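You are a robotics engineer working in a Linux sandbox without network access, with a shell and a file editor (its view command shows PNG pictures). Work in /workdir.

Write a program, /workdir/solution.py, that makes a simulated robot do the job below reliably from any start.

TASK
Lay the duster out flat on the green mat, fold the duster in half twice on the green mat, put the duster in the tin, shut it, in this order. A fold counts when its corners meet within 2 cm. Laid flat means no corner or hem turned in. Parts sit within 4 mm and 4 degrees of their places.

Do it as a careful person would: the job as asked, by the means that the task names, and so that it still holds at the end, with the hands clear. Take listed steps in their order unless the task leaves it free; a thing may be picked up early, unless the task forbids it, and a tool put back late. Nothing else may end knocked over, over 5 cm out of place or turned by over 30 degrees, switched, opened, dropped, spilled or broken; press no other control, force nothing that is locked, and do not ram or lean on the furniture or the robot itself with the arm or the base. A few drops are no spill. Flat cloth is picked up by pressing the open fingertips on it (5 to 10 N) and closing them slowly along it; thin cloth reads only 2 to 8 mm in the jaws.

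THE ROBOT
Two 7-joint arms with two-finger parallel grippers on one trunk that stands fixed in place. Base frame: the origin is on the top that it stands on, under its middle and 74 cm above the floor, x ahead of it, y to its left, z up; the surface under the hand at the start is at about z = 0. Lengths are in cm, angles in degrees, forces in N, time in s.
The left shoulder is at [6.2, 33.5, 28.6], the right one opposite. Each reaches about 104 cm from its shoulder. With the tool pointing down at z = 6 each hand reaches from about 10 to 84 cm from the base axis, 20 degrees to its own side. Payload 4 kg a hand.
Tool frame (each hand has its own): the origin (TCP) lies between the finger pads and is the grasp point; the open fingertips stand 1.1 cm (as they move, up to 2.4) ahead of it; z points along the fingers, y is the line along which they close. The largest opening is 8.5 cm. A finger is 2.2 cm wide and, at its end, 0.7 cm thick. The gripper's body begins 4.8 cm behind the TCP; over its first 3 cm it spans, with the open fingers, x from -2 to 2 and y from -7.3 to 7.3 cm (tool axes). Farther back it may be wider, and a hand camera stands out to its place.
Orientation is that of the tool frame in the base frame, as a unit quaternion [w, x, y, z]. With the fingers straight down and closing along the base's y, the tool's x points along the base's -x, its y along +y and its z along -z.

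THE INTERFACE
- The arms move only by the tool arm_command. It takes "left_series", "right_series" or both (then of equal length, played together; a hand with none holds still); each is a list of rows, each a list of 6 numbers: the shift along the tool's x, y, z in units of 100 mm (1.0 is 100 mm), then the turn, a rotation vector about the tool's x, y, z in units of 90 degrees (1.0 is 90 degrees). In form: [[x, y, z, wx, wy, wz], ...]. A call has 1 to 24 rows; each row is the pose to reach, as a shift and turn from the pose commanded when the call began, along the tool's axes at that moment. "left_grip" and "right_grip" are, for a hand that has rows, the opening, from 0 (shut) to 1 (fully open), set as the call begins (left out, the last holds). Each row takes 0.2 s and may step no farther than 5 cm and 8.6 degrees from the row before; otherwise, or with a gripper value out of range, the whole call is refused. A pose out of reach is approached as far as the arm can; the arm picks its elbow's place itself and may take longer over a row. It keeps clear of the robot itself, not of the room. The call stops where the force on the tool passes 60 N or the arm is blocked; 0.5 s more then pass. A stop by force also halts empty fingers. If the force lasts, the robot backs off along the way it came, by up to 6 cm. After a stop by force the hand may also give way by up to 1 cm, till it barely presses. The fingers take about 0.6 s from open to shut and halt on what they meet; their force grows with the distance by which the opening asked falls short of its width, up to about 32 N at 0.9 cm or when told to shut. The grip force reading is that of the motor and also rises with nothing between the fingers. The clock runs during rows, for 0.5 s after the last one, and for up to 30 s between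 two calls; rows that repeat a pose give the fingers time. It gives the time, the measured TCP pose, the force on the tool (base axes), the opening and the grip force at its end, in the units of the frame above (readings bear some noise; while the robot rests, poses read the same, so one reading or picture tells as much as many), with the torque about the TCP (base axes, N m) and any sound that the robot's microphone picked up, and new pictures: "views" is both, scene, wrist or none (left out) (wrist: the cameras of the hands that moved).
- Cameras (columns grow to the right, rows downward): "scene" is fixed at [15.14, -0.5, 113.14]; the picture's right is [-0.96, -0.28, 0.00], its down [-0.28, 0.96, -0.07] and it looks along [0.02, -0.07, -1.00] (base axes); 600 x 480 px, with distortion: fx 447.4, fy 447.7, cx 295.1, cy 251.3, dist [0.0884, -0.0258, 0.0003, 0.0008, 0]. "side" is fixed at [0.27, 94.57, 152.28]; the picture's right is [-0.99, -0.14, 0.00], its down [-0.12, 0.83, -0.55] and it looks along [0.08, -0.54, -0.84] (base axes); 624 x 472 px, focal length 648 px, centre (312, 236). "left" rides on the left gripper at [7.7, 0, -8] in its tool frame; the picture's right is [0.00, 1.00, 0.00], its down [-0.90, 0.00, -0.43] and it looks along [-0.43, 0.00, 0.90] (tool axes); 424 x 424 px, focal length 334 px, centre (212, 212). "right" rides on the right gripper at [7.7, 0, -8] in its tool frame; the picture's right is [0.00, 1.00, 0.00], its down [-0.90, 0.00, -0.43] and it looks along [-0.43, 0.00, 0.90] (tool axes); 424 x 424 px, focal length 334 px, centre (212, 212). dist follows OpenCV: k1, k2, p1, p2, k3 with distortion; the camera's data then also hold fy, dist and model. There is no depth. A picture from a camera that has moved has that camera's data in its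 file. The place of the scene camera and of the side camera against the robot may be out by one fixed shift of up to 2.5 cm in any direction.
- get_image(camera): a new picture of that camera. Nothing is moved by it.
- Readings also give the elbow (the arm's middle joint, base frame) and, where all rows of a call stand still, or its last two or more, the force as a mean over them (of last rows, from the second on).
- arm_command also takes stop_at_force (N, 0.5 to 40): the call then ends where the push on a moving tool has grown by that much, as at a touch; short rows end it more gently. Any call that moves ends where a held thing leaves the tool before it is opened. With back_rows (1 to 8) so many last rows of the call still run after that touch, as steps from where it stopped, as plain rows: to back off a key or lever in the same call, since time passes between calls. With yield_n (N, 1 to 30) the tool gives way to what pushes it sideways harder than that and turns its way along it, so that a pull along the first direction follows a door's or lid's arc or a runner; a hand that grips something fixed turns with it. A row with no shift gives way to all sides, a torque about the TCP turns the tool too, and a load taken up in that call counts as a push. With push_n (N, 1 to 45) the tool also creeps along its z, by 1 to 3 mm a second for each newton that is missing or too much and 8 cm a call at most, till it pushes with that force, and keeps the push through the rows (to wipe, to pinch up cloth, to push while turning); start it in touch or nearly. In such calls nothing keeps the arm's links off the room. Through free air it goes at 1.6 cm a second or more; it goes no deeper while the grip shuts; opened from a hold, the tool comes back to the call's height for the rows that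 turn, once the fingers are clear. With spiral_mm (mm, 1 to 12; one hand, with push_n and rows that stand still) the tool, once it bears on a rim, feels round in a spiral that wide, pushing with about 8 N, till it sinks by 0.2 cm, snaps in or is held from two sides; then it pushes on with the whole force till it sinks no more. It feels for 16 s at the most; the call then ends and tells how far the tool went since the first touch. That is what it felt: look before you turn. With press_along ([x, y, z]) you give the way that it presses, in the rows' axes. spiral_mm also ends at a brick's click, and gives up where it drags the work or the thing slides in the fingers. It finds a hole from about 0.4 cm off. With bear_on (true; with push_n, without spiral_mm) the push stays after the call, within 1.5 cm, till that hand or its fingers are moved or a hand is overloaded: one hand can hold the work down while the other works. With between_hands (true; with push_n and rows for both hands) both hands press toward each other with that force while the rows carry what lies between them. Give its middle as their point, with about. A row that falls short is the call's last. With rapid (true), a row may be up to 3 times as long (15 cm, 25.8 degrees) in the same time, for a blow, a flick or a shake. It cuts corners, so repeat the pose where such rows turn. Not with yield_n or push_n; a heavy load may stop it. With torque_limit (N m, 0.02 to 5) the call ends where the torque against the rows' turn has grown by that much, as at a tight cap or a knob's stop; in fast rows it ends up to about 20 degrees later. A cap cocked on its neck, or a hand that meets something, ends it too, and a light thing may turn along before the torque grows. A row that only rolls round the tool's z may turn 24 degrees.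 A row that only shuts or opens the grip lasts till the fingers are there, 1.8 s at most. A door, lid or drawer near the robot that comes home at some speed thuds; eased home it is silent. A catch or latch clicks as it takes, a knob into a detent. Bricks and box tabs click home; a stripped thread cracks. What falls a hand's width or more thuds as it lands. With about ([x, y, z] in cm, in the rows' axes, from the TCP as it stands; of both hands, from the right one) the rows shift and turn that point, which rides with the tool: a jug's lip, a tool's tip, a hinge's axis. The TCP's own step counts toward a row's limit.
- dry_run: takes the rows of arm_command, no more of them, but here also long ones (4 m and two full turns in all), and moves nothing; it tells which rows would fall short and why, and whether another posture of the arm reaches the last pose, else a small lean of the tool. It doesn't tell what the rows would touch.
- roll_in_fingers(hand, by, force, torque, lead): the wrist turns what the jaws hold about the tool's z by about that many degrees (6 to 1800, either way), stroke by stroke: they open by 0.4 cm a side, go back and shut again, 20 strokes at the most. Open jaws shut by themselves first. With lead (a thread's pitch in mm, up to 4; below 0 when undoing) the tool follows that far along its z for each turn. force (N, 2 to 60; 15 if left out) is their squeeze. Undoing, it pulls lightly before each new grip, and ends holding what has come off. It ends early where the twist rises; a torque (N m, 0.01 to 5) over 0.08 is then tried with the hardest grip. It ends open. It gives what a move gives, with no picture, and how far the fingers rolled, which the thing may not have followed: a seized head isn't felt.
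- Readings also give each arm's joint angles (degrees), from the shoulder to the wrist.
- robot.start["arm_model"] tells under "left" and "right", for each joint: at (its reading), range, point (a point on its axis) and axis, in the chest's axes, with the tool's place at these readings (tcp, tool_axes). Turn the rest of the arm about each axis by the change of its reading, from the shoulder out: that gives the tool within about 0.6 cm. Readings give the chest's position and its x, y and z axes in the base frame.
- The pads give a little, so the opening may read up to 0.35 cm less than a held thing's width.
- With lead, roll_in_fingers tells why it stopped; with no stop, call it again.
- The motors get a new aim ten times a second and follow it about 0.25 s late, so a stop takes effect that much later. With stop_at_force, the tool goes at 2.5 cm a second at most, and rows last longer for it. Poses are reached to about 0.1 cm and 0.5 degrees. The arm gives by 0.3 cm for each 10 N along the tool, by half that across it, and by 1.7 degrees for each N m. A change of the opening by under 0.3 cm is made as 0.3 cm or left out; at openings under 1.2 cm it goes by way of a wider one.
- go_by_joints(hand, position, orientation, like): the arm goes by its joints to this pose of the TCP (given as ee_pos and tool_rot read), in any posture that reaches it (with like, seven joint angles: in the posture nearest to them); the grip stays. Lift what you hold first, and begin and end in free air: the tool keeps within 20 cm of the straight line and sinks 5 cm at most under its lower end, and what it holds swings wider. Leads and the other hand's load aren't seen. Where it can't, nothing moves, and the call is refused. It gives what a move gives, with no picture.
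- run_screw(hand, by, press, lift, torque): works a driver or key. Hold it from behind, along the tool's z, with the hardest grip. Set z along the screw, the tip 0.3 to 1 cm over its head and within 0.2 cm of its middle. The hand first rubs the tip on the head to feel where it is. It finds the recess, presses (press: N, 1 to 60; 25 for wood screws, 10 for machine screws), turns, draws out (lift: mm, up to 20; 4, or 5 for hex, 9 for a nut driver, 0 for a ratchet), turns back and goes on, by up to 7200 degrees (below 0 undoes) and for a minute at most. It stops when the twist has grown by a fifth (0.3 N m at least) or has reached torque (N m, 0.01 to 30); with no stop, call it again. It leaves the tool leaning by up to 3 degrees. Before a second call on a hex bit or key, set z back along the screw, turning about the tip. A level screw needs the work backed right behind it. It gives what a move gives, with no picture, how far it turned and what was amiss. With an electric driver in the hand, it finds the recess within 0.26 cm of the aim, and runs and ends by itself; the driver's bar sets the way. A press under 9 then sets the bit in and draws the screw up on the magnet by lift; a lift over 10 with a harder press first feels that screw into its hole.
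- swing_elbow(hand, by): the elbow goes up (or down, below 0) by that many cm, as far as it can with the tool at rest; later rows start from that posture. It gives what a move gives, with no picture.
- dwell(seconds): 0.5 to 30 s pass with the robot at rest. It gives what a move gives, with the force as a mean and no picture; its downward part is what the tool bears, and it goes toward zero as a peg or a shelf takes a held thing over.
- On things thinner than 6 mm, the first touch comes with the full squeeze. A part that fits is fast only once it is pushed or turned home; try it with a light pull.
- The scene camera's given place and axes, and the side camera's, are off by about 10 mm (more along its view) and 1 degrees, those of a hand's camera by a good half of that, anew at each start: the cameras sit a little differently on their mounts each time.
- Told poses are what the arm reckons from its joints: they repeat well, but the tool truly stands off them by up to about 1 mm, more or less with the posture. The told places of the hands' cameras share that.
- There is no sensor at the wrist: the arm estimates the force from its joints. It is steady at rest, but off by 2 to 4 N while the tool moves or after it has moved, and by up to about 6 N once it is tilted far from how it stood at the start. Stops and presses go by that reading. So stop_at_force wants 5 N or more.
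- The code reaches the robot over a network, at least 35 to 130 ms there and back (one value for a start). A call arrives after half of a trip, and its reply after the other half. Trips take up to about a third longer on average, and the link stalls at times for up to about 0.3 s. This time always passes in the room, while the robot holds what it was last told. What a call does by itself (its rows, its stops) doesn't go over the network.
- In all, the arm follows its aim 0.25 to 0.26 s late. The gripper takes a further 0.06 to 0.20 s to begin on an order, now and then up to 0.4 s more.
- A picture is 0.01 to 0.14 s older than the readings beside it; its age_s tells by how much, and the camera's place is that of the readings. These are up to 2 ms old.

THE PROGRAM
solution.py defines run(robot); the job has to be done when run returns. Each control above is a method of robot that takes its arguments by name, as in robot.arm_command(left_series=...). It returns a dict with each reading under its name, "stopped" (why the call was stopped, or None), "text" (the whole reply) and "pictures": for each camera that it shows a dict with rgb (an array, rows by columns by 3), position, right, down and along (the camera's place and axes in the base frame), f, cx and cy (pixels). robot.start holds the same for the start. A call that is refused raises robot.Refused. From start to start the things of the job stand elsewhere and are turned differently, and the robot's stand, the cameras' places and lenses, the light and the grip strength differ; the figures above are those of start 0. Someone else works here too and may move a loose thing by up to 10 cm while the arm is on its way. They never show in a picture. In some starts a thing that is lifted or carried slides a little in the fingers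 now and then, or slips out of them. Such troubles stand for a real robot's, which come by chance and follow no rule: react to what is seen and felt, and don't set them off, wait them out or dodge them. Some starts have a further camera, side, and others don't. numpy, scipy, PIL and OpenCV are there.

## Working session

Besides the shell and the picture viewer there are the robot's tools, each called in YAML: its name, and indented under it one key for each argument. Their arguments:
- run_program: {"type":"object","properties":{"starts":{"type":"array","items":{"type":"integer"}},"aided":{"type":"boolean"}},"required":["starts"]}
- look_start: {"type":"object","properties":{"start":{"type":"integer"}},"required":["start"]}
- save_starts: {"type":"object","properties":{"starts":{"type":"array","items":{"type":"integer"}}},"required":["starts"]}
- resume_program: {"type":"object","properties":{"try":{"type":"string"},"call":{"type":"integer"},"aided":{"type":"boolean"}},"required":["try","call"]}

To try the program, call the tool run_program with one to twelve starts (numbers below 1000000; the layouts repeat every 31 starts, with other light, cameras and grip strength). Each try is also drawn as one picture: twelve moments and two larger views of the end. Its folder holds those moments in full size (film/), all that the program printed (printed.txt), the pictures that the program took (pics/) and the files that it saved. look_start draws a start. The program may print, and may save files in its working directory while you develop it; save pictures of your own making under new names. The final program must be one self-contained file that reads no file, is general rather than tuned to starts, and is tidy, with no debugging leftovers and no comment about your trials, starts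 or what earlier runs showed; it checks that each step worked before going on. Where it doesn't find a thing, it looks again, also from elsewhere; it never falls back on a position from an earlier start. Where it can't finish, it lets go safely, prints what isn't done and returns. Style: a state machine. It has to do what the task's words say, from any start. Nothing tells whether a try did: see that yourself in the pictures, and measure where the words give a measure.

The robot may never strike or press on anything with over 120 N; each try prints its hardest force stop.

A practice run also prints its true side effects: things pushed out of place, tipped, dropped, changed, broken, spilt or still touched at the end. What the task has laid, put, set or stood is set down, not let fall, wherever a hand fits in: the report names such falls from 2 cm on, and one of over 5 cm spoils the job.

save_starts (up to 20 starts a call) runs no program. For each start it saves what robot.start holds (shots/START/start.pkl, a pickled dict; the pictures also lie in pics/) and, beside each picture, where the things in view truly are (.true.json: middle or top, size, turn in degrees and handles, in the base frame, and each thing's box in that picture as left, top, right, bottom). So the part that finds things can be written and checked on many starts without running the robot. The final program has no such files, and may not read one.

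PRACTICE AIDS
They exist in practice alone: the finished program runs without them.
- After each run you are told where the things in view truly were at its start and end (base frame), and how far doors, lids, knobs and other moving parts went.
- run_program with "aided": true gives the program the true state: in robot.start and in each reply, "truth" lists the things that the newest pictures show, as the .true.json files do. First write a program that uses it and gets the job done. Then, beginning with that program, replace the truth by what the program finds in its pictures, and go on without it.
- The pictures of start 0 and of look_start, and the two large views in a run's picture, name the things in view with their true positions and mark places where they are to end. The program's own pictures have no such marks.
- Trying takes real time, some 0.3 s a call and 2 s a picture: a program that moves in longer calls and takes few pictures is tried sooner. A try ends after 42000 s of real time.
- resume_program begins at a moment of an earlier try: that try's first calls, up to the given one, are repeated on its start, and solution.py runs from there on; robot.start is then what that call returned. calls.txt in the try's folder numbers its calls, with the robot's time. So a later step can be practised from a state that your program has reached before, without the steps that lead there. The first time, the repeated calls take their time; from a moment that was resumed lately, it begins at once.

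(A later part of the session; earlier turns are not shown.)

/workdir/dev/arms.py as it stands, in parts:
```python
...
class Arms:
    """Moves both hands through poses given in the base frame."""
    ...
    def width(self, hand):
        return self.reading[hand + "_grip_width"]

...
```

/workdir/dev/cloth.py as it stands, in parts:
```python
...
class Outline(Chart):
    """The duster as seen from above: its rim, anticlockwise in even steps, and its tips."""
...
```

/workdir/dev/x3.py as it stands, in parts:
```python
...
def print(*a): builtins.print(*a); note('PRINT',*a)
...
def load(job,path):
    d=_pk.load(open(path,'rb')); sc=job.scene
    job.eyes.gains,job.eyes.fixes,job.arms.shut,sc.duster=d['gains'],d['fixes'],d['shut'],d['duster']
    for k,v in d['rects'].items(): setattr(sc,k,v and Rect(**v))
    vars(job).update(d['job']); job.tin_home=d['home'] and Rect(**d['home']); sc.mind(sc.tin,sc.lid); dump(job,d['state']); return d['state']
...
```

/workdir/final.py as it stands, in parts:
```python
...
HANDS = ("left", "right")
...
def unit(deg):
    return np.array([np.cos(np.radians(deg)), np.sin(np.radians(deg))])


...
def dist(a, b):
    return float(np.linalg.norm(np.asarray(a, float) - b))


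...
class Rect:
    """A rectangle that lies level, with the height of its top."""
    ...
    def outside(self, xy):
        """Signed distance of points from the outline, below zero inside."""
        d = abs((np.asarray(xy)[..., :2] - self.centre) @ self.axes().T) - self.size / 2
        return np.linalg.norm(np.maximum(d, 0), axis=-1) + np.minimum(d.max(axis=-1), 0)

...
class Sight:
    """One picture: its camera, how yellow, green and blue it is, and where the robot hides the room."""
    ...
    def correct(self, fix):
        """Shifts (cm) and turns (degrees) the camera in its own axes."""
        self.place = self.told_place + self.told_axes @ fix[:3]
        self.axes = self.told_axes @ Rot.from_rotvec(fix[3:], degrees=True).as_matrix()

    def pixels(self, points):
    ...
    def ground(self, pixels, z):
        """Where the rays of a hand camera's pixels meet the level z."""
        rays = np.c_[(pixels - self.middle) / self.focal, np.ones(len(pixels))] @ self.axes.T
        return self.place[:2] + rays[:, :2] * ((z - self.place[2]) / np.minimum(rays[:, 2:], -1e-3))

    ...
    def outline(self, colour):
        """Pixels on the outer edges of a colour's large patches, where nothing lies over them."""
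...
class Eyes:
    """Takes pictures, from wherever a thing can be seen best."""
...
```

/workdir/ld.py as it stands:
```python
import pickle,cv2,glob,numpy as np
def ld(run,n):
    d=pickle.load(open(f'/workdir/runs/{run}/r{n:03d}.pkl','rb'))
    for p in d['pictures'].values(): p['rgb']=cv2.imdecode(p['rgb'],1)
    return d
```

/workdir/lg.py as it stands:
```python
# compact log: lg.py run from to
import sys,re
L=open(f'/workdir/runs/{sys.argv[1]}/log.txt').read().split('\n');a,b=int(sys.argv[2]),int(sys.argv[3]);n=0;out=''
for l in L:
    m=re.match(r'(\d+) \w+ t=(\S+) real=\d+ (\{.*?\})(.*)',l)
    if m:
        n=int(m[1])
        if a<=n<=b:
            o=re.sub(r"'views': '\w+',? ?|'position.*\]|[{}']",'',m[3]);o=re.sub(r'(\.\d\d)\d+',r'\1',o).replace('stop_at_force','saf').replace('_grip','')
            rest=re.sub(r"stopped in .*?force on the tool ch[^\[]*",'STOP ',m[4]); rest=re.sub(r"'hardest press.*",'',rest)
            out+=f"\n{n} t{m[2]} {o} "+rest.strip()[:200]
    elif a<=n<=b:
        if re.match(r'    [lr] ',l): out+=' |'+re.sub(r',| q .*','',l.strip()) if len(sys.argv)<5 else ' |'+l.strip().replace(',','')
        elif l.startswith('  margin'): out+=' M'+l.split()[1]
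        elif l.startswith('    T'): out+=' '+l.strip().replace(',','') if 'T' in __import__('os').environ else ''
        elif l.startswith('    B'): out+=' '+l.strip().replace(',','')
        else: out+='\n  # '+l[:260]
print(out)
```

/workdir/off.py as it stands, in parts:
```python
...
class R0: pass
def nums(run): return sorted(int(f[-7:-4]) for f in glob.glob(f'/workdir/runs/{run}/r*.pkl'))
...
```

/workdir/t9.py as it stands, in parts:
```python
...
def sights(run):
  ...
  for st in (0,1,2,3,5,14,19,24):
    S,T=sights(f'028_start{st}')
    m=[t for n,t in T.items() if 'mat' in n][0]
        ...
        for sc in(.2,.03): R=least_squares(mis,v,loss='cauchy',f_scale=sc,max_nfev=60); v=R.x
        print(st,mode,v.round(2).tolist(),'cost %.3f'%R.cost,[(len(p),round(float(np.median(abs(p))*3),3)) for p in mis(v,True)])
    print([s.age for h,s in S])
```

```bash
cd /workdir; cat > t10.py <<'E'
from t9 import *
for st in (0,1,2,3,4,5,6,8,14,15,19,24):
    S,T=sights(f'028_start{st}')
    mat=Rect((15,17),0,(36.6,37.6),0.2)
    edges=[(h,s,s.outline('green')) for h,s in S]
    edges=[(h,s,e[abs(mat.outside(s.ground(e,.2)))<2.5]) for h,s,e in edges]
    f0=S[0][1].focal.copy(); c0=S[0][1].middle.copy()
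    for mode in('','f','k','b','fkb','c'):
        def mis(v,sep=False):
            parts=[]
            for h,s,e in edges:
                k=HANDS.index(h); s.correct(v[6*k:6+6*k]); s.focal=f0*(1+v[12+k]/100*('f' in mode))
                x=(e-c0)/f0; e2=c0+(e-c0)*(1-v[14+k]/30*('k' in mode)*(x**2).sum(1,keepdims=True))
                if 'c' in mode: e2=e2+v[17+2*k:19+2*k]*4
                parts.append((mat.outside(s.ground(e2,.2))-v[16]*('b' in mode)*s.place[2]/334)/3)
            if sep: return parts
            return np.hstack(parts+[v/12])
        v=np.zeros(21)
        for sc in(.2,.03): R=least_squares(mis,v,loss='cauchy',f_scale=sc,max_nfev=60); v=R.x
        print(st,'%-4s'%mode,' '.join('%5.2f'%x for x in v),'cost %.3f'%R.cost,[round(float(np.median(abs(p))*3),3) for p in mis(v,True)])
E
python3 t10.py
```

```text
0       0.41 -0.27  0.51 -0.41  0.02  0.20  0.21  0.39  0.72  0.38  0.20 -0.37  0.00  0.00  0.00  0.00  0.00  0.00  0.00  0.00  0.00 cost 0.224 [0.03, 0.026, 0.046, 0.042, 0.024, 0.029]
0 f     0.45 -0.49  1.19 -0.81  0.00  0.18  0.35  0.17  1.44  0.06 -0.04 -0.26 -2.10 -2.08  0.00  0.00  0.00  0.00  0.00  0.00  0.00 cost 0.072 [0.009, 0.009, 0.014, 0.023, 0.03, 0.045]
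0 k     0.42 -0.54  0.72 -0.95  0.04  0.14  0.32  0.17  1.08 -0.04  0.04 -0.50  0.00 -0.00 -1.82 -2.30  0.00  0.00  0.00  0.00  0.00 cost 0.143 [0.033, 0.024, 0.05, 0.056, 0.032, 0.026]
0 b     0.55 -0.53  1.95 -0.64 -0.09  0.18  0.35 -0.10  2.17 -0.04 -0.05 -0.26  0.00  0.00  0.00  0.00 -3.90  0.00  0.00  0.00  0.00 cost 0.072 [0.012, 0.009, 0.011, 0.021, 0.03, 0.045]
0 fkb   0.46 -0.49  1.18 -0.83  0.00  0.18  0.35  0.15  1.47  0.02 -0.04 -0.28 -1.94 -1.89 -0.19 -0.38 -0.05  0.00  0.00  0.00  0.00 cost 0.070 [0.01, 0.009, 0.012, 0.021, 0.031, 0.044]
0 c     0.30 -0.47  0.50  0.57 -1.33  0.16  0.21  0.37  0.73  0.53  0.02 -0.41 -0.00  0.00 -0.00  0.00  0.00  2.36  2.14  0.30  0.26 cost 0.192 [0.046, 0.03, 0.046, 0.043, 0.025, 0.03]
1       1.10 -0.26  0.01 -0.04  0.06 -0.09 -0.15 -0.05  0.86  0.39 -0.14 -0.00  0.00  0.00  0.00  0.00  0.00  0.00  0.00  0.00  0.00 cost 0.188 [0.05, 0.034, 0.057, 0.048, 0.027, 0.03]
1 f     1.12 -0.41  0.57 -0.26  0.07 -0.06 -0.12 -0.15  1.24  0.28 -0.21  0.04 -1.50 -1.04  0.00  0.00  0.00  0.00  0.00  0.00  0.00 cost 0.085 [0.013, 0.012, 0.016, 0.014, 0.009, 0.01]
1 k     1.07 -0.39  0.25 -0.29  0.14 -0.10 -0.11 -0.14  1.06  0.24 -0.21 -0.02  0.00  0.00 -1.25 -0.98  0.00  0.00  0.00  0.00  0.00 cost 0.136 [0.021, 0.017, 0.04, 0.036, 0.019, 0.02]
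1 b     1.15 -0.40  0.65 -0.15  0.00 -0.03 -0.12 -0.25  1.47  0.25 -0.18  0.07 -0.00  0.00  0.00  0.00 -1.71  0.00  0.00  0.00  0.00 cost 0.094 [0.024, 0.017, 0.017, 0.015, 0.012, 0.014]
1 fkb   1.12 -0.41  0.55 -0.28  0.09 -0.06 -0.11 -0.15  1.23  0.27 -0.22  0.04 -1.40 -1.04 -0.24 -0.12  0.08  0.00  0.00  0.00  0.00 cost 0.083 [0.012, 0.01, 0.015, 0.014, 0.009, 0.01]
1 c     1.01 -0.32  0.09  0.59 -0.84 -0.05 -0.14 -0.13  0.91  0.67  0.28  0.03 -0.00  0.00 -0.00 -0.00 -0.00  1.62  1.21 -0.71  0.60 cost 0.150 [0.039, 0.026, 0.033, 0.044, 0.03, 0.03]
2       0.61 -0.83 -0.20  0.51  0.52 -0.50  0.89 -0.32 -2.33 -0.26 -0.72  0.45  0.00  0.00  0.00  0.00  0.00  0.00  0.00  0.00  0.00 cost 0.179 [0.056, 0.055, 0.029, 0.023, 0.057, 0.041]
2 f     0.64 -0.93  0.72  0.42  0.49 -0.49  0.62 -0.45 -0.69 -0.39 -0.53  0.70 -1.81 -3.11  0.00  0.00  0.00  0.00  0.00  0.00  0.00 cost 0.069 [0.008, 0.009, 0.016, 0.019, 0.025, 0.024]
2 k     0.59 -0.89  0.15  0.43  0.57 -0.50  0.70 -0.46 -1.78 -0.48 -0.52  0.48  0.00 -0.00 -1.43 -1.70  0.00  0.00  0.00  0.00  0.00 cost 0.145 [0.036, 0.028, 0.026, 0.031, 0.063, 0.034]
2 b     0.53 -0.63 -1.91  0.63  0.63 -0.57  0.59 -0.02 -4.03 -0.20 -0.36  0.48  0.00  0.00  0.00  0.00  3.10  0.00  0.00  0.00  0.00 cost 0.096 [0.022, 0.021, 0.022, 0.024, 0.029, 0.034]
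2 fkb   0.60 -0.83 -0.20  0.49  0.55 -0.51  0.60 -0.35 -1.61 -0.39 -0.45  0.63 -1.18 -2.40 -0.12 -0.25  1.18  0.00  0.00  0.00  0.00 cost 0.059 [0.011, 0.01, 0.016, 0.017, 0.011, 0.011]
2 c     0.46 -0.83 -0.14  0.53 -0.56 -0.57  0.88 -0.40 -2.24  0.12 -0.65  0.45 -0.00 -0.00 -0.00 -0.00 -0.00  1.99  0.03 -0.08  0.74 cost 0.161 [0.039, 0.034, 0.025, 0.021, 0.064, 0.038]
3      -0.24  0.06  0.39  0.29  0.01 -0.14  0.56 -0.05 -0.25 -0.00 -0.11 -0.61  0.00  0.00  0.00  0.00  0.00  0.00  0.00  0.00  0.00 cost 0.217 [0.029, 0.031, 0.045, 0.043, 0.051, 0.039]
3 f    -0.20 -0.16  1.05 -0.09  0.00 -0.17  0.33 -0.13  0.68 -0.09  0.06 -0.39 -2.03 -1.92  0.00  0.00  0.00  0.00  0.00  0.00  0.00 cost 0.058 [0.007, 0.01, 0.014, 0.019, 0.034, 0.034]
3 k    -0.27 -0.18  0.60 -0.19  0.08 -0.16  0.35 -0.16  0.28 -0.22  0.09 -0.58 -0.00  0.00 -1.85 -1.80  0.00  0.00  0.00  0.00  0.00 cost 0.137 [0.041, 0.027, 0.045, 0.044, 0.046, 0.032]
3 b    -0.08 -0.23  1.46 -0.02 -0.16 -0.11  0.20 -0.23  1.10 -0.01  0.20 -0.38 -0.00  0.00  0.00  0.00 -2.96  0.00  0.00  0.00  0.00 cost 0.126 [0.036, 0.028, 0.024, 0.018, 0.033, 0.138]
3 fkb  -0.29 -0.10  0.63 -0.12  0.11 -0.22  0.36 -0.05  0.27 -0.14  0.04 -0.47 -2.75 -2.55 -0.11 -0.33  1.74  0.00  0.00  0.00  0.00 cost 0.045 [0.02, 0.018, 0.016, 0.016, 0.018, 0.017]
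3 c    -0.41 -0.14  0.35  1.21 -1.47 -0.18  0.55 -0.17 -0.14  0.48  0.41 -0.58  0.00 -0.00  0.00 -0.00 -0.00  2.69  2.03 -0.82  0.98 cost 0.165 [0.032, 0.026, 0.04, 0.033, 0.06, 0.031]
4       0.40 -0.69  1.58 -0.10  0.86 -0.69  0.44 -0.43  0.67  0.32  0.13 -0.36  0.00  0.00  0.00  0.00  0.00  0.00  0.00  0.00  0.00 cost 0.162 [0.072, 0.042, 0.031, 0.032, 0.051, 0.1]
4 f     0.45 -0.75  2.17 -0.16  0.82 -0.72  0.37 -0.61  1.65  0.14  0.19 -0.33 -1.26 -2.04  0.00  0.00  0.00  0.00  0.00  0.00  0.00 cost 0.061 [0.028, 0.025, 0.017, 0.017, 0.016, 0.016]
4 k     0.42 -0.74  1.83 -0.18  0.86 -0.70  0.36 -0.64  1.14  0.03  0.25 -0.42  0.00  0.00 -1.04 -1.66  0.00  0.00  0.00  0.00  0.00 cost 0.115 [0.048, 0.035, 0.027, 0.036, 0.031, 0.041]
4 b     0.76 -1.15  5.60 -0.34  0.49 -0.88  0.61 -1.17  4.87  0.12 -0.26 -0.35  0.00  0.00  0.00  0.00 -9.42  0.00  0.00  0.00  0.00 cost 0.107 [0.061, 0.035, 0.027, 0.027, 0.024, 0.025]
4 fkb   0.45 -0.74  2.10 -0.16  0.83 -0.72  0.36 -0.61  1.57  0.12  0.20 -0.33 -1.22 -1.91 -0.11 -0.21  0.16  0.00  0.00  0.00  0.00 cost 0.060 [0.03, 0.024, 0.016, 0.017, 0.017, 0.017]
4 c     0.27 -0.68  1.63 -0.01 -0.24 -0.78  0.35 -0.59  0.89  1.18 -0.20 -0.48 -0.00  0.00 -0.00 -0.00  0.00  2.02  0.12  0.74  1.63 cost 0.136 [0.025, 0.03, 0.021, 0.029, 0.052, 0.056]
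5       0.23  0.63 -0.63  0.35 -0.14 -0.05 -0.12  0.44  0.69  0.37 -0.04 -0.69  0.00  0.00  0.00  0.00  0.00  0.00  0.00  0.00  0.00 cost 0.230 [0.024, 0.019, 0.038, 0.042, 0.023, 0.026]
5 f     0.20  0.31  0.11 -0.22 -0.05 -0.09 -0.03  0.28  1.18  0.12 -0.20 -0.68 -2.50 -1.54  0.00  0.00  0.00  0.00  0.00  0.00  0.00 cost 0.051 [0.019, 0.02, 0.023, 0.015, 0.006, 0.008]
5 k     0.17  0.23 -0.41 -0.42 -0.02 -0.01 -0.08  0.29  0.97  0.05 -0.14 -0.71  0.00 -0.00 -2.36 -1.72  0.00  0.00  0.00  0.00  0.00 cost 0.174 [0.049, 0.036, 0.058, 0.057, 0.027, 0.026]
5 b     0.21  0.38  0.11  0.03 -0.03 -0.14  0.02  0.09  1.53  0.01 -0.24 -0.78  0.00  0.00  0.00  0.00 -2.49  0.00  0.00  0.00  0.00 cost 0.102 [0.081, 0.036, 0.026, 0.019, 0.024, 0.03]
5 fkb   0.20  0.28  0.06 -0.30 -0.05 -0.07 -0.04  0.30  1.16  0.11 -0.20 -0.66 -2.44 -1.69 -0.49 -0.23  0.34  0.00  0.00  0.00  0.00 cost 0.046 [0.017, 0.018, 0.018, 0.015, 0.007, 0.004]
5 c     0.07  0.32 -0.62  1.89 -0.13 -0.24 -0.12  0.44  0.69  0.36  0.04 -0.68  0.00 -0.00 -0.00 -0.00 -0.00  0.47  3.34 -0.14 -0.01 cost 0.210 [0.068, 0.024, 0.045, 0.042, 0.023, 0.025]
6      -0.09 -0.04 -0.40 -0.15  0.20  0.20 -0.41  0.05  0.70  0.27  0.01 -0.60  0.00  0.00  0.00  0.00  0.00  0.00  0.00  0.00  0.00 cost 0.227 [0.18, 0.035, 0.036, 0.042, 0.026, 0.031]
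6 f     0.07 -0.20  0.46 -0.30  0.07  0.03 -0.30 -0.18  1.44 -0.11 -0.20 -0.59 -1.79 -2.24  0.00  0.00  0.00  0.00  0.00  0.00  0.00 cost 0.075 [0.045, 0.027, 0.019, 0.02, 0.02, 0.025]
6 k    -0.01 -0.18 -0.09 -0.33  0.13  0.12 -0.33 -0.22  1.03 -0.25 -0.13 -0.67  0.00  0.00 -1.19 -2.47  0.00  0.00  0.00  0.00  0.00 cost 0.173 [0.11, 0.035, 0.032, 0.05, 0.03, 0.054]
6 b     0.07 -0.18  1.14 -0.12  0.11  0.00 -0.17 -0.31  1.89 -0.09 -0.33 -0.69  0.00  0.00  0.00  0.00 -3.29  0.00  0.00  0.00  0.00 cost 0.171 [0.131, 0.028, 0.021, 0.032, 0.031, 0.084]
6 fkb  -0.03 -0.15 -0.61 -0.43  0.10  0.17 -0.44  0.10  0.40  0.02 -0.05 -0.47 -2.77 -3.18 -0.27 -0.15  3.34  0.00  0.00  0.00  0.00 cost 0.045 [0.01, 0.009, 0.016, 0.018, 0.009, 0.009]
6 c    -0.15 -0.12 -0.28  0.44 -0.96  0.00 -0.41 -0.01  0.72  0.52 -0.02 -0.63  0.00 -0.00  0.00  0.00 -0.00  2.01  1.02  0.07  0.52 cost 0.214 [0.07, 0.038, 0.044, 0.038, 0.029, 0.037]
8      -0.50  0.38  0.06 -0.33 -0.17  0.66  0.48 -0.33  0.06 -0.00 -0.69  0.16  0.00  0.00  0.00  0.00  0.00  0.00  0.00  0.00  0.00 cost 0.090 [0.102, 0.029, 0.021, 0.022, 0.039, 0.026]
8 f    -0.29  0.40  1.04 -0.31 -0.37  0.67  0.21 -0.36  1.13 -0.03 -0.45  0.28 -1.88 -2.04  0.00  0.00  0.00  0.00  0.00  0.00  0.00 cost 0.028 [0.011, 0.01, 0.016, 0.019, 0.012, 0.012]
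8 k    -0.50  0.38  0.05 -0.33 -0.17  0.66  0.47 -0.34  0.13 -0.02 -0.68  0.16  0.00 -0.00  0.00 -0.25  0.00  0.00  0.00  0.00  0.00 cost 0.090 [0.102, 0.028, 0.021, 0.022, 0.035, 0.028]
8 b    -0.62  0.36 -0.73 -0.42 -0.11  0.71  0.49 -0.20 -0.72  0.07 -0.67  0.29  0.00  0.00  0.00  0.00  1.50  0.00  0.00  0.00  0.00 cost 0.087 [0.049, 0.018, 0.02, 0.016, 0.02, 0.016]
8 fkb  -0.31  0.43  0.76 -0.32 -0.38  0.75  0.17 -0.29  0.86  0.01 -0.42  0.37 -2.11 -2.21  0.07 -0.05  0.78  0.00  0.00  0.00  0.00 cost 0.024 [0.008, 0.006, 0.014, 0.017, 0.008, 0.009]
8 c    -0.52  0.37  0.02 -0.53 -0.22  0.65  0.47 -0.35  0.08  0.10 -0.77  0.16  0.00  0.00  0.00  0.00 -0.00  0.12 -0.31  0.15  0.18 cost 0.089 [0.096, 0.026, 0.02, 0.022, 0.039, 0.026]
14      -0.17  0.39 -0.47  0.40  0.85  0.19 -0.21  0.23 -0.18 -0.31  0.15 -0.14  0.00  0.00  0.00  0.00  0.00  0.00  0.00  0.00  0.00 cost 0.301 [0.187, 0.024, 0.035, 0.054, 0.018, 0.035]
14 f     0.12  0.23  0.39  0.25  0.58  0.22 -0.10  0.03  0.48 -0.64 -0.07 -0.10 -1.68 -2.03  0.00  0.00  0.00  0.00  0.00  0.00  0.00 cost 0.180 [0.057, 0.023, 0.023, 0.014, 0.026, 0.025]
14 k    -0.05  0.27 -0.17  0.28  0.78  0.04 -0.12  0.01  0.14 -0.76 -0.02 -0.29 -0.00  0.00 -0.79 -2.05  0.00  0.00  0.00  0.00  0.00 cost 0.271 [0.087, 0.05, 0.051, 0.061, 0.036, 0.033]
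14 b     0.24  0.19  0.81  0.38  0.44  0.26 -0.12 -0.12  0.74 -0.66  0.00 -0.09  0.00  0.00  0.00  0.00 -2.70  0.00  0.00  0.00  0.00 cost 0.177 [0.041, 0.02, 0.02, 0.016, 0.027, 0.028]
14 fkb   0.38  0.18  1.22  0.85  0.22  0.20 -0.14 -0.52  1.64 -0.78  0.14 -0.04  5.49  4.62  0.57 -0.15 -9.33  0.00  0.00  0.00  0.00 cost 0.164 [0.046, 0.03, 0.021, 0.017, 0.035, 0.039]
14 c    -0.27  0.37 -0.41  0.25 -0.62 -0.00 -0.19  0.13 -0.17 -0.13  0.60 -0.13  0.00  0.00 -0.00  0.00  0.00  2.57 -0.29 -0.77  0.54 cost 0.275 [0.063, 0.042, 0.031, 0.07, 0.037, 0.046]
15      -0.64 -0.05  0.75 -0.58  0.32 -0.69 -0.28  0.66  1.38 -0.13  0.48 -0.32  0.00  0.00  0.00  0.00  0.00  0.00  0.00  0.00  0.00 cost 0.133 [0.026, 0.021, 0.024, 0.045, 0.027, 0.03]
15 f    -0.61 -0.09  1.01 -0.62  0.29 -0.69 -0.22  0.49  1.91 -0.40  0.35 -0.28 -0.63 -1.62  0.00  0.00  0.00  0.00  0.00  0.00  0.00 cost 0.041 [0.008, 0.006, 0.011, 0.016, 0.012, 0.013]
15 k    -0.62 -0.09  0.85 -0.65  0.30 -0.68 -0.21  0.47  1.67 -0.51  0.37 -0.37 -0.00 -0.00 -0.45 -1.71  0.00  0.00  0.00  0.00  0.00 cost 0.095 [0.012, 0.011, 0.021, 0.044, 0.024, 0.039]
15 b    -0.48 -0.15  1.68 -0.57  0.19 -0.69 -0.19  0.35  2.15 -0.41  0.34 -0.29 -0.00  0.00  0.00  0.00 -2.24  0.00  0.00  0.00  0.00 cost 0.056 [0.021, 0.016, 0.025, 0.021, 0.016, 0.017]
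15 fkb  -0.50 -0.12  1.52 -0.50  0.21 -0.70 -0.17  0.28  2.37 -0.50  0.32 -0.28  0.63 -0.10  0.15 -0.30 -2.55  0.00  0.00  0.00  0.00 cost 0.038 [0.007, 0.006, 0.011, 0.014, 0.009, 0.008]
15 c    -0.66 -0.07  0.79 -0.30 -0.02 -0.69 -0.28  0.51  1.44  0.34  0.78 -0.36  0.00  0.00  0.00 -0.00 -0.00  0.57  0.49 -0.46  1.09 cost 0.124 [0.019, 0.015, 0.02, 0.058, 0.034, 0.037]
19      -0.23 -0.22  1.35  0.09 -0.36 -0.18 -0.13 -0.03  0.85  0.35  0.87 -0.11  0.00  0.00  0.00  0.00  0.00  0.00  0.00  0.00  0.00 cost 0.216 [0.052, 0.036, 0.061, 0.019, 0.025, 0.235]
19 f    -0.18 -0.35  1.86 -0.11 -0.39 -0.14 -0.12 -0.05  0.94  0.32  0.85 -0.08 -1.40 -0.23  0.00  0.00  0.00  0.00  0.00  0.00  0.00 cost 0.151 [0.014, 0.011, 0.014, 0.02, 0.029, 0.229]
19 k    -0.23 -0.34  1.59 -0.15 -0.33 -0.15 -0.11 -0.06  0.93  0.29  0.84 -0.10 -0.00  0.00 -1.18 -0.36  0.00  0.00  0.00  0.00  0.00 cost 0.180 [0.024, 0.017, 0.041, 0.021, 0.026, 0.218]
19 b    -0.18 -0.31  1.70  0.00 -0.41 -0.14 -0.13 -0.14  1.25  0.28  0.87 -0.00  0.00  0.00  0.00  0.00 -1.01  0.00  0.00  0.00  0.00 cost 0.192 [0.039, 0.028, 0.028, 0.025, 0.038, 0.231]
19 fkb  -0.40 -0.25  1.24 -0.27 -0.11 -0.28  0.14  0.10  0.55  0.22  0.55 -0.08 -4.86 -3.93  0.12 -0.35  5.24  0.00  0.00  0.00  0.00 cost 0.107 [0.048, 0.03, 0.021, 0.023, 0.029, 0.036]
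19 c    -0.32 -0.28  1.39  0.63 -1.39 -0.17 -0.14  0.02  0.82  0.26  0.50 -0.14 -0.00  0.00 -0.00  0.00 -0.00  1.82  1.06  0.62 -0.22 cost 0.179 [0.034, 0.023, 0.036, 0.018, 0.019, 0.234]
24       0.24  0.34  0.14  0.73 -0.50 -0.57  0.45  0.37 -0.58 -0.19 -0.12 -0.56  0.00  0.00  0.00  0.00  0.00  0.00  0.00  0.00  0.00 cost 0.194 [0.042, 0.024, 0.033, 0.026, 0.025, 0.285]
24 f     0.29  0.30  0.57  0.68 -0.57 -0.58  0.41  0.05  0.17 -0.49 -0.08 -0.79 -0.97 -1.50  0.00  0.00  0.00  0.00  0.00  0.00  0.00 cost 0.142 [0.007, 0.007, 0.012, 0.029, 0.051, 0.083]
24 k     0.29  0.29  0.34  0.63 -0.57 -0.56  0.44  0.29 -0.40 -0.30 -0.11 -0.58  0.00 -0.00 -0.82 -0.71  0.00  0.00  0.00  0.00  0.00 cost 0.177 [0.02, 0.013, 0.026, 0.021, 0.022, 0.26]
24 b     0.29  0.32  0.57  0.75 -0.52 -0.63  0.49  0.26 -0.16 -0.26 -0.17 -0.62  0.00  0.00  0.00  0.00 -0.95  0.00  0.00  0.00  0.00 cost 0.173 [0.028, 0.018, 0.017, 0.013, 0.017, 0.28]
24 fkb   0.28  0.30  0.09  0.52 -0.63 -0.44  0.31  0.17 -0.22 -0.48  0.03 -0.63 -2.24 -2.90 -0.25 -0.30  2.49  0.00  0.00  0.00  0.00 cost 0.115 [0.057, 0.032, 0.023, 0.022, 0.037, 0.045]
24 c     0.27  0.32  0.22  1.17 -0.59 -0.59  0.45  0.35 -0.56 -0.11 -0.17 -0.57 -0.00 -0.00 -0.00  0.00 -0.00  0.09  0.75  0.07  0.16 cost 0.191 [0.033, 0.023, 0.03, 0.025, 0.025, 0.282]
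```

```bash
cd /workdir; python3 - <<'E'
import json,glob
S=set()
for f in glob.glob('shots/*/pics/*.true.json')+glob.glob('shots/*/*.true.json'):
    d=json.load(open(f)); L=d if isinstance(d,list) else d.get('things',d)
    for t in L:
        if 'mat' in t['name']: S.add(str({k:v for k,v in t.items() if k!='box'}))
print(S)
E
cat > t10.py <<'E'
from t9 import *
def calibrate(sights, mat, known, w=0.45):
    edges = [(hand, s, s.outline("green")) for hand, s in sights]
    edges = [(hand, s, e[abs(mat.outside(s.ground(e, mat.top))) < 2.5]) for hand, s, e in edges]
    def unpack(v):
        return Rect(v[:2], v[2], v[3:5], mat.top), {"left": v[5:11], "right": v[11:]}
    def misfit(v,limit):
        rect, fixes = unpack(v)
        parts = [v[5:] / np.tile([.5,.5,.7,.5,.5,.5],2), (v[3:5]-[36.6,37.6])*known]
        for hand, s, e in edges:
            s.correct(fixes[hand])
            parts.append(limit*np.tanh(rect.outside(s.ground(e, rect.top))/limit) / w)
        return np.hstack(parts)
    v = np.r_[mat.centre, mat.yaw, mat.size, np.zeros(12)]
    for limit in (2,0.3):
        v = least_squares(misfit, v, args=(limit,), max_nfev=40).x
    return unpack(v)
data={}
for st in (0,1,2,3,4,5,6,8,14,15,19,24):
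    run=f'028_start{st}'; S,T=sights(run); obs=[]
    r=R0(); r.start=ld(run,0); a=Arms(r); e=Eyes(r,a)
    fx=pickle.load(open(sorted(glob.glob(f'runs/{run}/state*.pk'))[-1],'rb'))['fixes']
    for n in nums(run)[10:]:
        d=ld(run,n); t={t['name']:t for t in d.get('truth',[])}.get('duster')
        if len(d['pictures'])!=1 or not t or 'left_ee_pos' not in d or t['lies_open']<0.6: continue
        c=list(d['pictures'])[0]
        if c not in HANDS: continue
        a.reading=d; s=Sight(d['pictures'][c],e.gains[c],fx[c],((),()),a.width(c))
        o=Outline([s],t['centre'],25)
        for tip in o.tips:
            if tip.quality>0.85:
                C=np.array(t['own_corners']); k=np.linalg.norm(C[:,:2]-tip.place,axis=1).argmin()
                if dist(C[k,:2],tip.place)<2.5: obs.append((c,s,s.pixels(np.r_[tip.place,.3]),C[k],np.array(tip.inward)))
        if len(obs)>60: break
    data[st]=S,obs,fx
def ev(obs,fx):
    E=[]
    for c,s,p,C,inw in obs:
        s.correct(fx[c]); g=s.ground(p[None],.3)[0]; E.append([dist(g,C[:2]),(g-C[:2])@unit(inw),s.place[2]])
    E=np.array(E); f=E[:,2]>30
    return ' '.join('%.2f/%5.2f'%(np.median(E[m,0]),np.median(E[m,1])) if m.any() else '  --/--   ' for m in(f,~f))
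for st,(S,obs,fx) in data.items():
    out=[ev(obs,fx),ev(obs,{h:np.zeros(6) for h in HANDS})]
    for known,w in((0,.45),(0,1.0),(5,.45),(5,1.)):
        for h,s in S: s.correct(np.zeros(6))
        m,f=calibrate(S,Rect((15,17),0,(36.6,37.6),.2),known,w); out.append(ev(obs,f)+' %.1f'%m.size[0])
    print(st,len(obs),' | '.join(out))
E
python3 t10.py
```

```text
{"{'name': 'green mat', 'top': [15.0, 17.0, 0.2], 'size': [37.6, 36.6], 'yaw': -90.0}"}
0 13 0.24/-0.04 0.29/-0.27 | 0.43/-0.09 0.47/ 0.11 | 0.25/-0.15 0.24/-0.21 36.6 | 0.27/-0.18 0.21/-0.19 36.6 | 0.25/-0.15 0.24/-0.21 36.6 | 0.26/-0.16 0.22/-0.19 36.6
1 44 0.33/-0.31 0.17/-0.15 | 0.56/-0.37 0.61/-0.33 | 0.21/-0.15 0.10/-0.09 36.8 | 0.21/-0.15 0.11/-0.08 36.8 | 0.16/-0.07 0.12/-0.07 36.6 | 0.16/-0.08 0.12/-0.07 36.6
2 5 0.34/-0.05 0.07/ 0.07 | 0.56/ 0.56 1.41/ 1.10 | 0.27/ 0.15 0.23/ 0.20 36.1 | 0.30/ 0.22 0.25/ 0.21 36.0 | 0.16/-0.05 0.15/ 0.05 36.5 | 0.21/ 0.00 0.17/ 0.05 36.5
3 46 0.37/-0.33 0.15/ 0.08 | 0.51/-0.19 0.35/ 0.01 | 0.40/-0.35 0.12/ 0.07 36.6 | 0.38/-0.34 0.11/ 0.06 36.5 | 0.41/-0.36 0.11/ 0.06 36.6 | 0.39/-0.37 0.10/ 0.05 36.6
4 8 0.13/-0.07 0.02/ 0.02 | 0.86/-0.76 0.58/-0.43 | 0.22/-0.20 0.07/ 0.07 37.1 | 0.25/-0.22 0.09/ 0.09 37.2 | 0.16/-0.01 0.01/-0.00 36.7 | 0.14/-0.05 0.02/ 0.01 36.7
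5 63 0.50/-0.47 0.19/-0.13 | 0.50/-0.23 0.33/ 0.11 | 0.17/ 0.03 0.17/ 0.05 36.4 | 0.20/ 0.07 0.18/ 0.04 36.4 | 0.16/-0.07 0.14/ 0.00 36.6 | 0.20/-0.07 0.13/-0.00 36.6
6 57 0.29/-0.25 0.24/-0.23 | 0.51/-0.16 0.54/-0.41 | 0.17/-0.13 0.22/-0.20 36.6 | 0.16/-0.12 0.23/-0.21 36.6 | 0.17/-0.13 0.22/-0.20 36.6 | 0.18/-0.13 0.23/-0.22 36.6
8 17 0.24/-0.19 0.12/-0.03 | 0.34/-0.22 0.64/-0.38 | 0.27/-0.16 0.11/-0.01 36.6 | 0.26/-0.14 0.14/-0.05 36.6 | 0.27/-0.15 0.11/-0.01 36.6 | 0.26/-0.14 0.14/-0.05 36.6
14 17 1.33/ 1.15 0.61/-0.01 | 0.60/ 0.18 0.45/ 0.04 | 0.35/ 0.13 0.27/-0.02 36.2 | 0.28/ 0.14 0.28/-0.05 36.3 | 0.23/ 0.00 0.28/-0.08 36.5 | 0.19/ 0.04 0.30/-0.04 36.5
15 8 0.42/-0.41 0.10/-0.08 | 0.95/-0.38 0.73/-0.24 | 0.25/-0.23 0.09/ 0.02 37.0 | 0.23/-0.22 0.14/ 0.05 37.0 | 0.15/-0.06 0.09/-0.03 36.7 | 0.14/-0.09 0.12/-0.01 36.7
19 14 0.69/ 0.67 0.65/ 0.03 | 0.78/ 0.03 0.50/-0.30 | 0.36/-0.35 0.20/-0.18 37.1 | 0.41/-0.41 0.25/-0.20 37.2 | 0.22/-0.17 0.28/-0.15 36.7 | 0.25/-0.20 0.25/-0.15 36.7
24 16 1.33/-1.31 0.89/-0.89 | 0.46/-0.14 0.11/ 0.06 | 0.37/-0.34 0.18/ 0.05 36.8 | 0.29/-0.23 0.06/ 0.02 36.6 | 0.30/-0.25 0.20/ 0.12 36.6 | 0.29/-0.22 0.07/ 0.03 36.6
```

```bash
cd /workdir; python3 - <<'E'
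from ld import *
for st,ns in ((3,(152,196)),(5,(163,204)),(6,(146,164)),(1,())):
    for f in sorted(glob.glob(f'runs/028_start{st}/r*.pkl')):
        d=pickle.load(open(f,'rb')); t={t['name']:t for t in d.get('truth',[])}.get('duster')
        if t and t['lies_open']>=0.995:
            C=np.array(t['own_corners']); print(st,f[-7:-4],t['lies_open'],np.linalg.norm(C-np.roll(C,1,0),axis=1).round(1),t['top_z']); 
print(t)
E
```

```text
3 148 1.0 [27.1 27.6 27.  27.4] 1.9
3 150 1.0 [27.1 27.6 27.  27.4] 1.9
3 152 1.0 [27.1 27.6 27.  27.4] 1.9
3 154 1.0 [27.1 27.6 27.  27.4] 1.9
3 161 1.0 [27.  27.4 27.  27.6] 1.7
3 164 1.0 [27.  27.4 27.  27.6] 1.7
3 166 1.0 [27.  27.4 27.  27.6] 1.7
3 169 1.0 [27.  27.4 27.  27.6] 1.7
3 176 1.0 [27.1 27.6 27.1 27.6] 1.7
3 178 1.0 [27.1 27.6 27.1 27.6] 1.7
3 180 1.0 [27.1 27.6 27.1 27.6] 1.7
3 182 1.0 [27.1 27.6 27.1 27.6] 1.7
3 191 1.0 [27.1 27.6 27.3 27.6] 1.6
3 193 1.0 [27.1 27.6 27.3 27.6] 1.6
3 196 1.0 [27.1 27.6 27.3 27.6] 1.6
3 198 1.0 [27.1 27.6 27.3 27.6] 1.6
5 163 1.0 [26.8 27.5 27.5 27.4] 1.3
5 165 1.0 [26.8 27.5 27.5 27.4] 1.3
6 146 1.0 [26.8 27.7 27.8 26.2] 1.6
6 148 1.0 [26.8 27.7 27.8 26.2] 1.6
6 155 1.0 [26.8 27.7 27.8 26.2] 1.6
6 157 1.0 [26.8 27.7 27.8 26.2] 1.6
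6 164 1.0 [26.8 27.7 27.8 26.3] 1.5
6 166 1.0 [26.8 27.7 27.8 26.3] 1.5
{'name': 'duster', 'centre': [23.9, 23.8, 1.0], 'corners': [[31.7, 28.1, 1.4], [20.0, 35.0, 1.3], [17.1, 17.1, 0.8], [30.7, 16.9, 0.5]], 'top_z': 4.0, 'own_corners': [[20.3, 34.3, 1.7], [18.1, 26.6, 0.3], [18.1, 26.4, 0.5], [20.0, 35.0, 1.3]], 'lies_open': 0.29}
```

```bash
cd /workdir; cat v.py; python3 lg.py 028_start3 222 249 | cut -c1-210; ls dev/old
```

```text
# v.py cols H run:n:cam ...   (cam: l r s d)
import sys;from ld import *
cols,H=int(sys.argv[1]),int(sys.argv[2]);ims=[];C=dict(l='left',r='right',s='scene',d='side')
run=None
for a in sys.argv[3:]:
    if '_' in a: run=a;continue
    n=int(a.rstrip('lrsd'))
    for c in a.lstrip('0123456789'):
        im=ld(run,n)['pictures'][C[c]]['rgb'][:,:,::-1]
        im=cv2.resize(im,(int(im.shape[1]*H/im.shape[0]),H),interpolation=cv2.INTER_AREA if H<im.shape[0] else cv2.INTER_CUBIC)
        cv2.putText(im,f'{run[:3]}.{run[9:]} {n}{c}',(3,14),0,.5,(0,0,255),1);ims.append(im)
rows=[np.hstack(ims[i:i+cols]) for i in range(0,len(ims),cols)]
W=max(r.shape[1] for r in rows)
cv2.imwrite('/workdir/m.png',np.vstack([np.pad(r,((0,0),(0,W-r.shape[1]),(0,0))) for r in rows]))

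222 t481.3   |r [24.58 9.11 37.93] F [-1.0 2.6 -1.5] w 8.48 0.0 B tin [54.2 -9.5 2.5] 90.0 0 B tin lid [31.8 -34.5 1.8] 77.0 0
  # == find_duster [.] -> Outline(a0.495 open1.00 [Tip([30.6, 0.4] 135 q0.97) Tip([31.0, 28.2] -133 q0.89) Tip([17.2, 28.2] -44 q1.00) Tip([17.0, 0.2] 52 q0.94)])
  # == misfit [R([23.75, 14.24] -0.9 [14.2, 28.0] t0.0)] -> [0.50 0.01]
  # >> take [Pair(c0.0 along1 {left:Tip([30.6, 0.4] 494 q0.98) right:Tip([17.0, 0.2] 404 q0.95)} {left:[29.7, 1.4, 0.3, -45.9, -1.4, 1.4] right:[18.0, 1.2, 0.3, 224.1, 1.4, 1.4]})]
  # >> take [. right [18.0, 1.2, 0.3, 224.1, 1.4, 1.4] Tip([17.0, 0.2] 404 q0.95) [1.40 5.80 4.00 True]] M5.0
223 t486.1 right: 0.68  |r [21.55 4.79 13.58] F [0.7 1.4 0.0] w 5.8 0.1
224 t486.9   |r [21.66 4.77 13.61] F [0.2 1.4 0.1] w 5.8 0.0 B tin [54.2 -9.5 2.5] 90.0 0 B tin lid [31.8 -34.5 1.8] 77.0 0
  # == hover [. right [18.0, 1.2, 0.3, 224.1, 1.4, 1.4] 5.80] -> Outline(a0.126 open0.94 [Tip([17.0, 0.5] 48 q1.00)])
225 t488.7 right: 0.68  |r [17.99 1.41 3.59] F [-0.3 0.6 1.4] w 5.8 0.1
226 t490.4 saf: 5 STOP |r [18.02 1.52 2.14] F [-0.6 1.4 0.4] w 5.8 0.0
227 t491.4 push_n: 5.4  |r [18.03 1.5 2.13] F [-2.5 -0.1 7.0] w 5.84 1.8
228 t493.6 right: 0.16, push_n: 5.4  |r [18.14 1.61 2.65] F [1.4 1.1 5.6] w 1.48 2.2
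229 t494.8 right: 0.0, push_n: 4.4  |r [18.15 1.49 2.62] F [2.5 1.7 4.0] w 0.28 33.0
230 t495.6   |r [17.97 1.45 2.96] F [-0.2 0.2 -0.5] w 0.28 33.0
  # == pinch [. right [18.0, 1.4, 0.3, 224.1, 1.4, 1.4] 5.80 4.00] -> True
231 t496.6   |r [18.36 1.45 3.38] F [0.9 2.3 -1.2] w 0.28 32.7
  # >> take [. left [29.7, 1.4, 0.3, -45.9, -1.4, 1.4] Tip([30.6, 0.4] 494 q0.98) [1.40 5.80 4.00 True]] M2.4
232 t501.4 left: 0.68  |l [29.6 1.42 13.72] F [0.6 0.2 1.8] w 5.84 0.0
233 t502.2   |l [29.57 1.45 13.72] F [-0.1 -0.9 2.1] w 5.84 0.0 B tin [54.2 -9.5 2.5] 90.0 0 B tin lid [31.8 -34.5 1.8] 77.0 0
  # == hover [. left [29.7, 1.4, 0.3, -45.9, -1.4, 1.4] 5.80] -> Outline(a0.111 open0.71 [Tip([29.8, 0.0] 129 q0.99)]) M-1.0
234 t503.8 left: 0.68  |l [28.74 1.06 3.54] F [-0.3 1.0 1.1] w 5.84 0.0 M-0.9
235 t505.4 saf: 5 STOP |l [28.72 1.09 2.24] F [-0.2 -0.4 2.6] w 5.84 0.1 M-0.8
236 t506.4 push_n: 5.1  |l [28.81 1.09 2.19] F [-0.4 1.1 3.3] w 5.84 0.5 M-0.7
237 t508.4 left: 0.16, push_n: 5.1  |l [28.95 1.11 2.67] F [0.8 -0.6 6.1] w 1.24 1.9 M-0.6
238 t509.6 left: 0.0, push_n: 4.1  |l [28.85 1.03 2.66] F [-0.2 0.4 3.8] w 0.4 8.7 M-0.9
239 t510.4   |l [28.94 1.03 3.1] F [-0.9 0.4 0.5] w 0.4 8.5
  # == pinch [. left [28.8, 1.0, 0.3, -45.9, -1.4, 1.4] 5.80 4.00] -> True M-0.0
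240 t515.3   |l [29.31 22.27 4.49] F [-2.1 0.9 2.1] w 0.4 8.4 |r [17.86 22.16 4.42] F [1.9 1.1 -0.5] w 0.28 32.7 B tin [54.2 -9.5 2.5] 90.0 0 B tin lid [31.8 -34.5 1.8] 77.0 0
  # >> release [Pair(c0.0 along-3 {left:Tip([30.6, 0.4] 494 q0.98) right:Tip([17.0, 0.2] 404 q0.95)} {left:[29.7, 1.4, 0.3, -45.9, -1.4, 1.4] right:[18.0, 1.2, 0.3, 224.1, 1.4, 1.4]}) 3.50 0.50]
241 t517.0 left: 0.27, right: 0.27  |l [29.31 22.26 4.5] F [-1.5 0.4 1.9] w 2.28 0.1 |r [17.86 22.14 4.41] F [1.2 1.4 -0.3] w 2.28 0.0 B tin [54.2 -9.5 2.5] 90.0 0 B tin lid [31.8 -34.5 1.8] 77.0 0
242 t518.3   |l [29.98 25.77 4.45] F [0.4 0.9 0.5] w 2.28 0.1 |r [17.88 25.67 4.51] F [1.0 0.5 1.0] w 2.28 0.1 B tin [54.2 -9.5 2.5] 90.0 0 B tin lid [31.8 -34.5 1.8] 77.0 0
243 t519.9   |l [29.94 25.69 14.45] F [0.9 0.7 1.4] w 2.28 0.0 |r [18.15 25.39 14.49] F [-1.8 1.0 -1.3] w 2.28 0.2 B tin [54.2 -9.5 2.5] 90.0 0 B tin lid [31.8 -34.5 1.8] 77.0 0
  # STATE check_folds after call 243 t 519.9
244 t521.3   |l [30.27 25.75 18.14] F [0.8 -1.2 1.7] w 2.28 0.2
245 t525.0 hand: left,   |l [19.99 62.01 28.29] F [0.1 -0.4 0.8] w 2.28 0.0
246 t525.8   |l [19.97 62.01 28.29] F [-1.2 0.0 0.7] w 2.28 0.0 M3.8
247 t528.8 right: 1.0  |r [28.45 18.68 37.8] F [-0.6 1.4 0.3] w 8.52 0.1
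248 t529.6   |r [28.44 18.7 37.81] F [-0.9 1.1 0.6] w 8.52 0.0 B tin [54.2 -9.5 2.5] 90.0 0 B tin lid [31.8 -34.5 1.8] 77.0 0
  # == find_duster [.] -> Outline(a0.287 open1.00 [Tip([30.8, 15.3] 133 q0.93) Tip([31.8, 25.2] -157 q0.22) Tip([29.2, 31.3] -130 q0.70) Tip([17.3, 31.8] -54 q0.57) Tip([16.8, 16.1] 44 q0.88)])
  # == misfit [R([23.95, 22.82] 88.0 [14.2, 14.2] t0.0)] -> [1.38 1.76]
  # STATE make_room after call 248 t 529.6 M3.7
249 t533.5 right: 1.0  |r [54.12 -14.6 27.03] F [-1.2 1.3 -0.7] w 8.52 0.0
e1.py
e10.py
e11.py
e12.py
e13.py
e2.py
e3.py
e4.py
e5.py
e6.py
e7.py
e8.py
e9.py
lib0.py
work.py
x0.py
x1.py
x2.py
```

```bash
cd /workdir; python3 - <<'E'
from ld import *
print(ld('028_start3',240)['pictures'].keys())
for n in (222,233,240,241,242,243,248):
    t={t['name']:t for t in ld('028_start3',n)['truth']}.get('duster'); print(n,t and (t['own_corners'],t['top_z']))
E
python3 v.py 4 424 028_start3 233l 240lr 248r 241lr 242lr 243lr 240s 243s
```

```text
dict_keys(['scene', 'right', 'left'])
222 ([[16.9, 0.5, 0.7], [17.2, 28.0, 0.3], [17.0, 28.1, 1.4], [17.3, 0.5, 1.8]], 1.8)
233 ([[17.6, 0.6, 1.6], [16.7, 27.1, 0.3], [16.4, 27.0, 1.4], [18.0, 1.3, 3.0]], 3.6)
240 ([[17.4, 21.6, 2.4], [18.1, 26.9, 0.3], [18.3, 26.9, 1.4], [17.6, 22.0, 4.0]], 4.8)
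241 ([[17.6, 21.7, 1.0], [18.1, 26.9, 0.3], [18.3, 27.0, 1.2], [18.0, 22.4, 4.7]], 5.1)
242 ([[17.8, 23.7, 1.8], [18.1, 26.9, 0.3], [18.2, 27.0, 0.4], [17.1, 31.8, 0.3]], 2.7)
243 ([[17.9, 24.1, 3.0], [18.1, 26.9, 0.3], [18.2, 27.0, 0.4], [17.1, 31.8, 0.3]], 3.1)
248 ([[17.9, 24.1, 3.0], [18.1, 26.9, 0.3], [18.2, 27.0, 0.4], [17.1, 31.8, 0.3]], 3.1)
```

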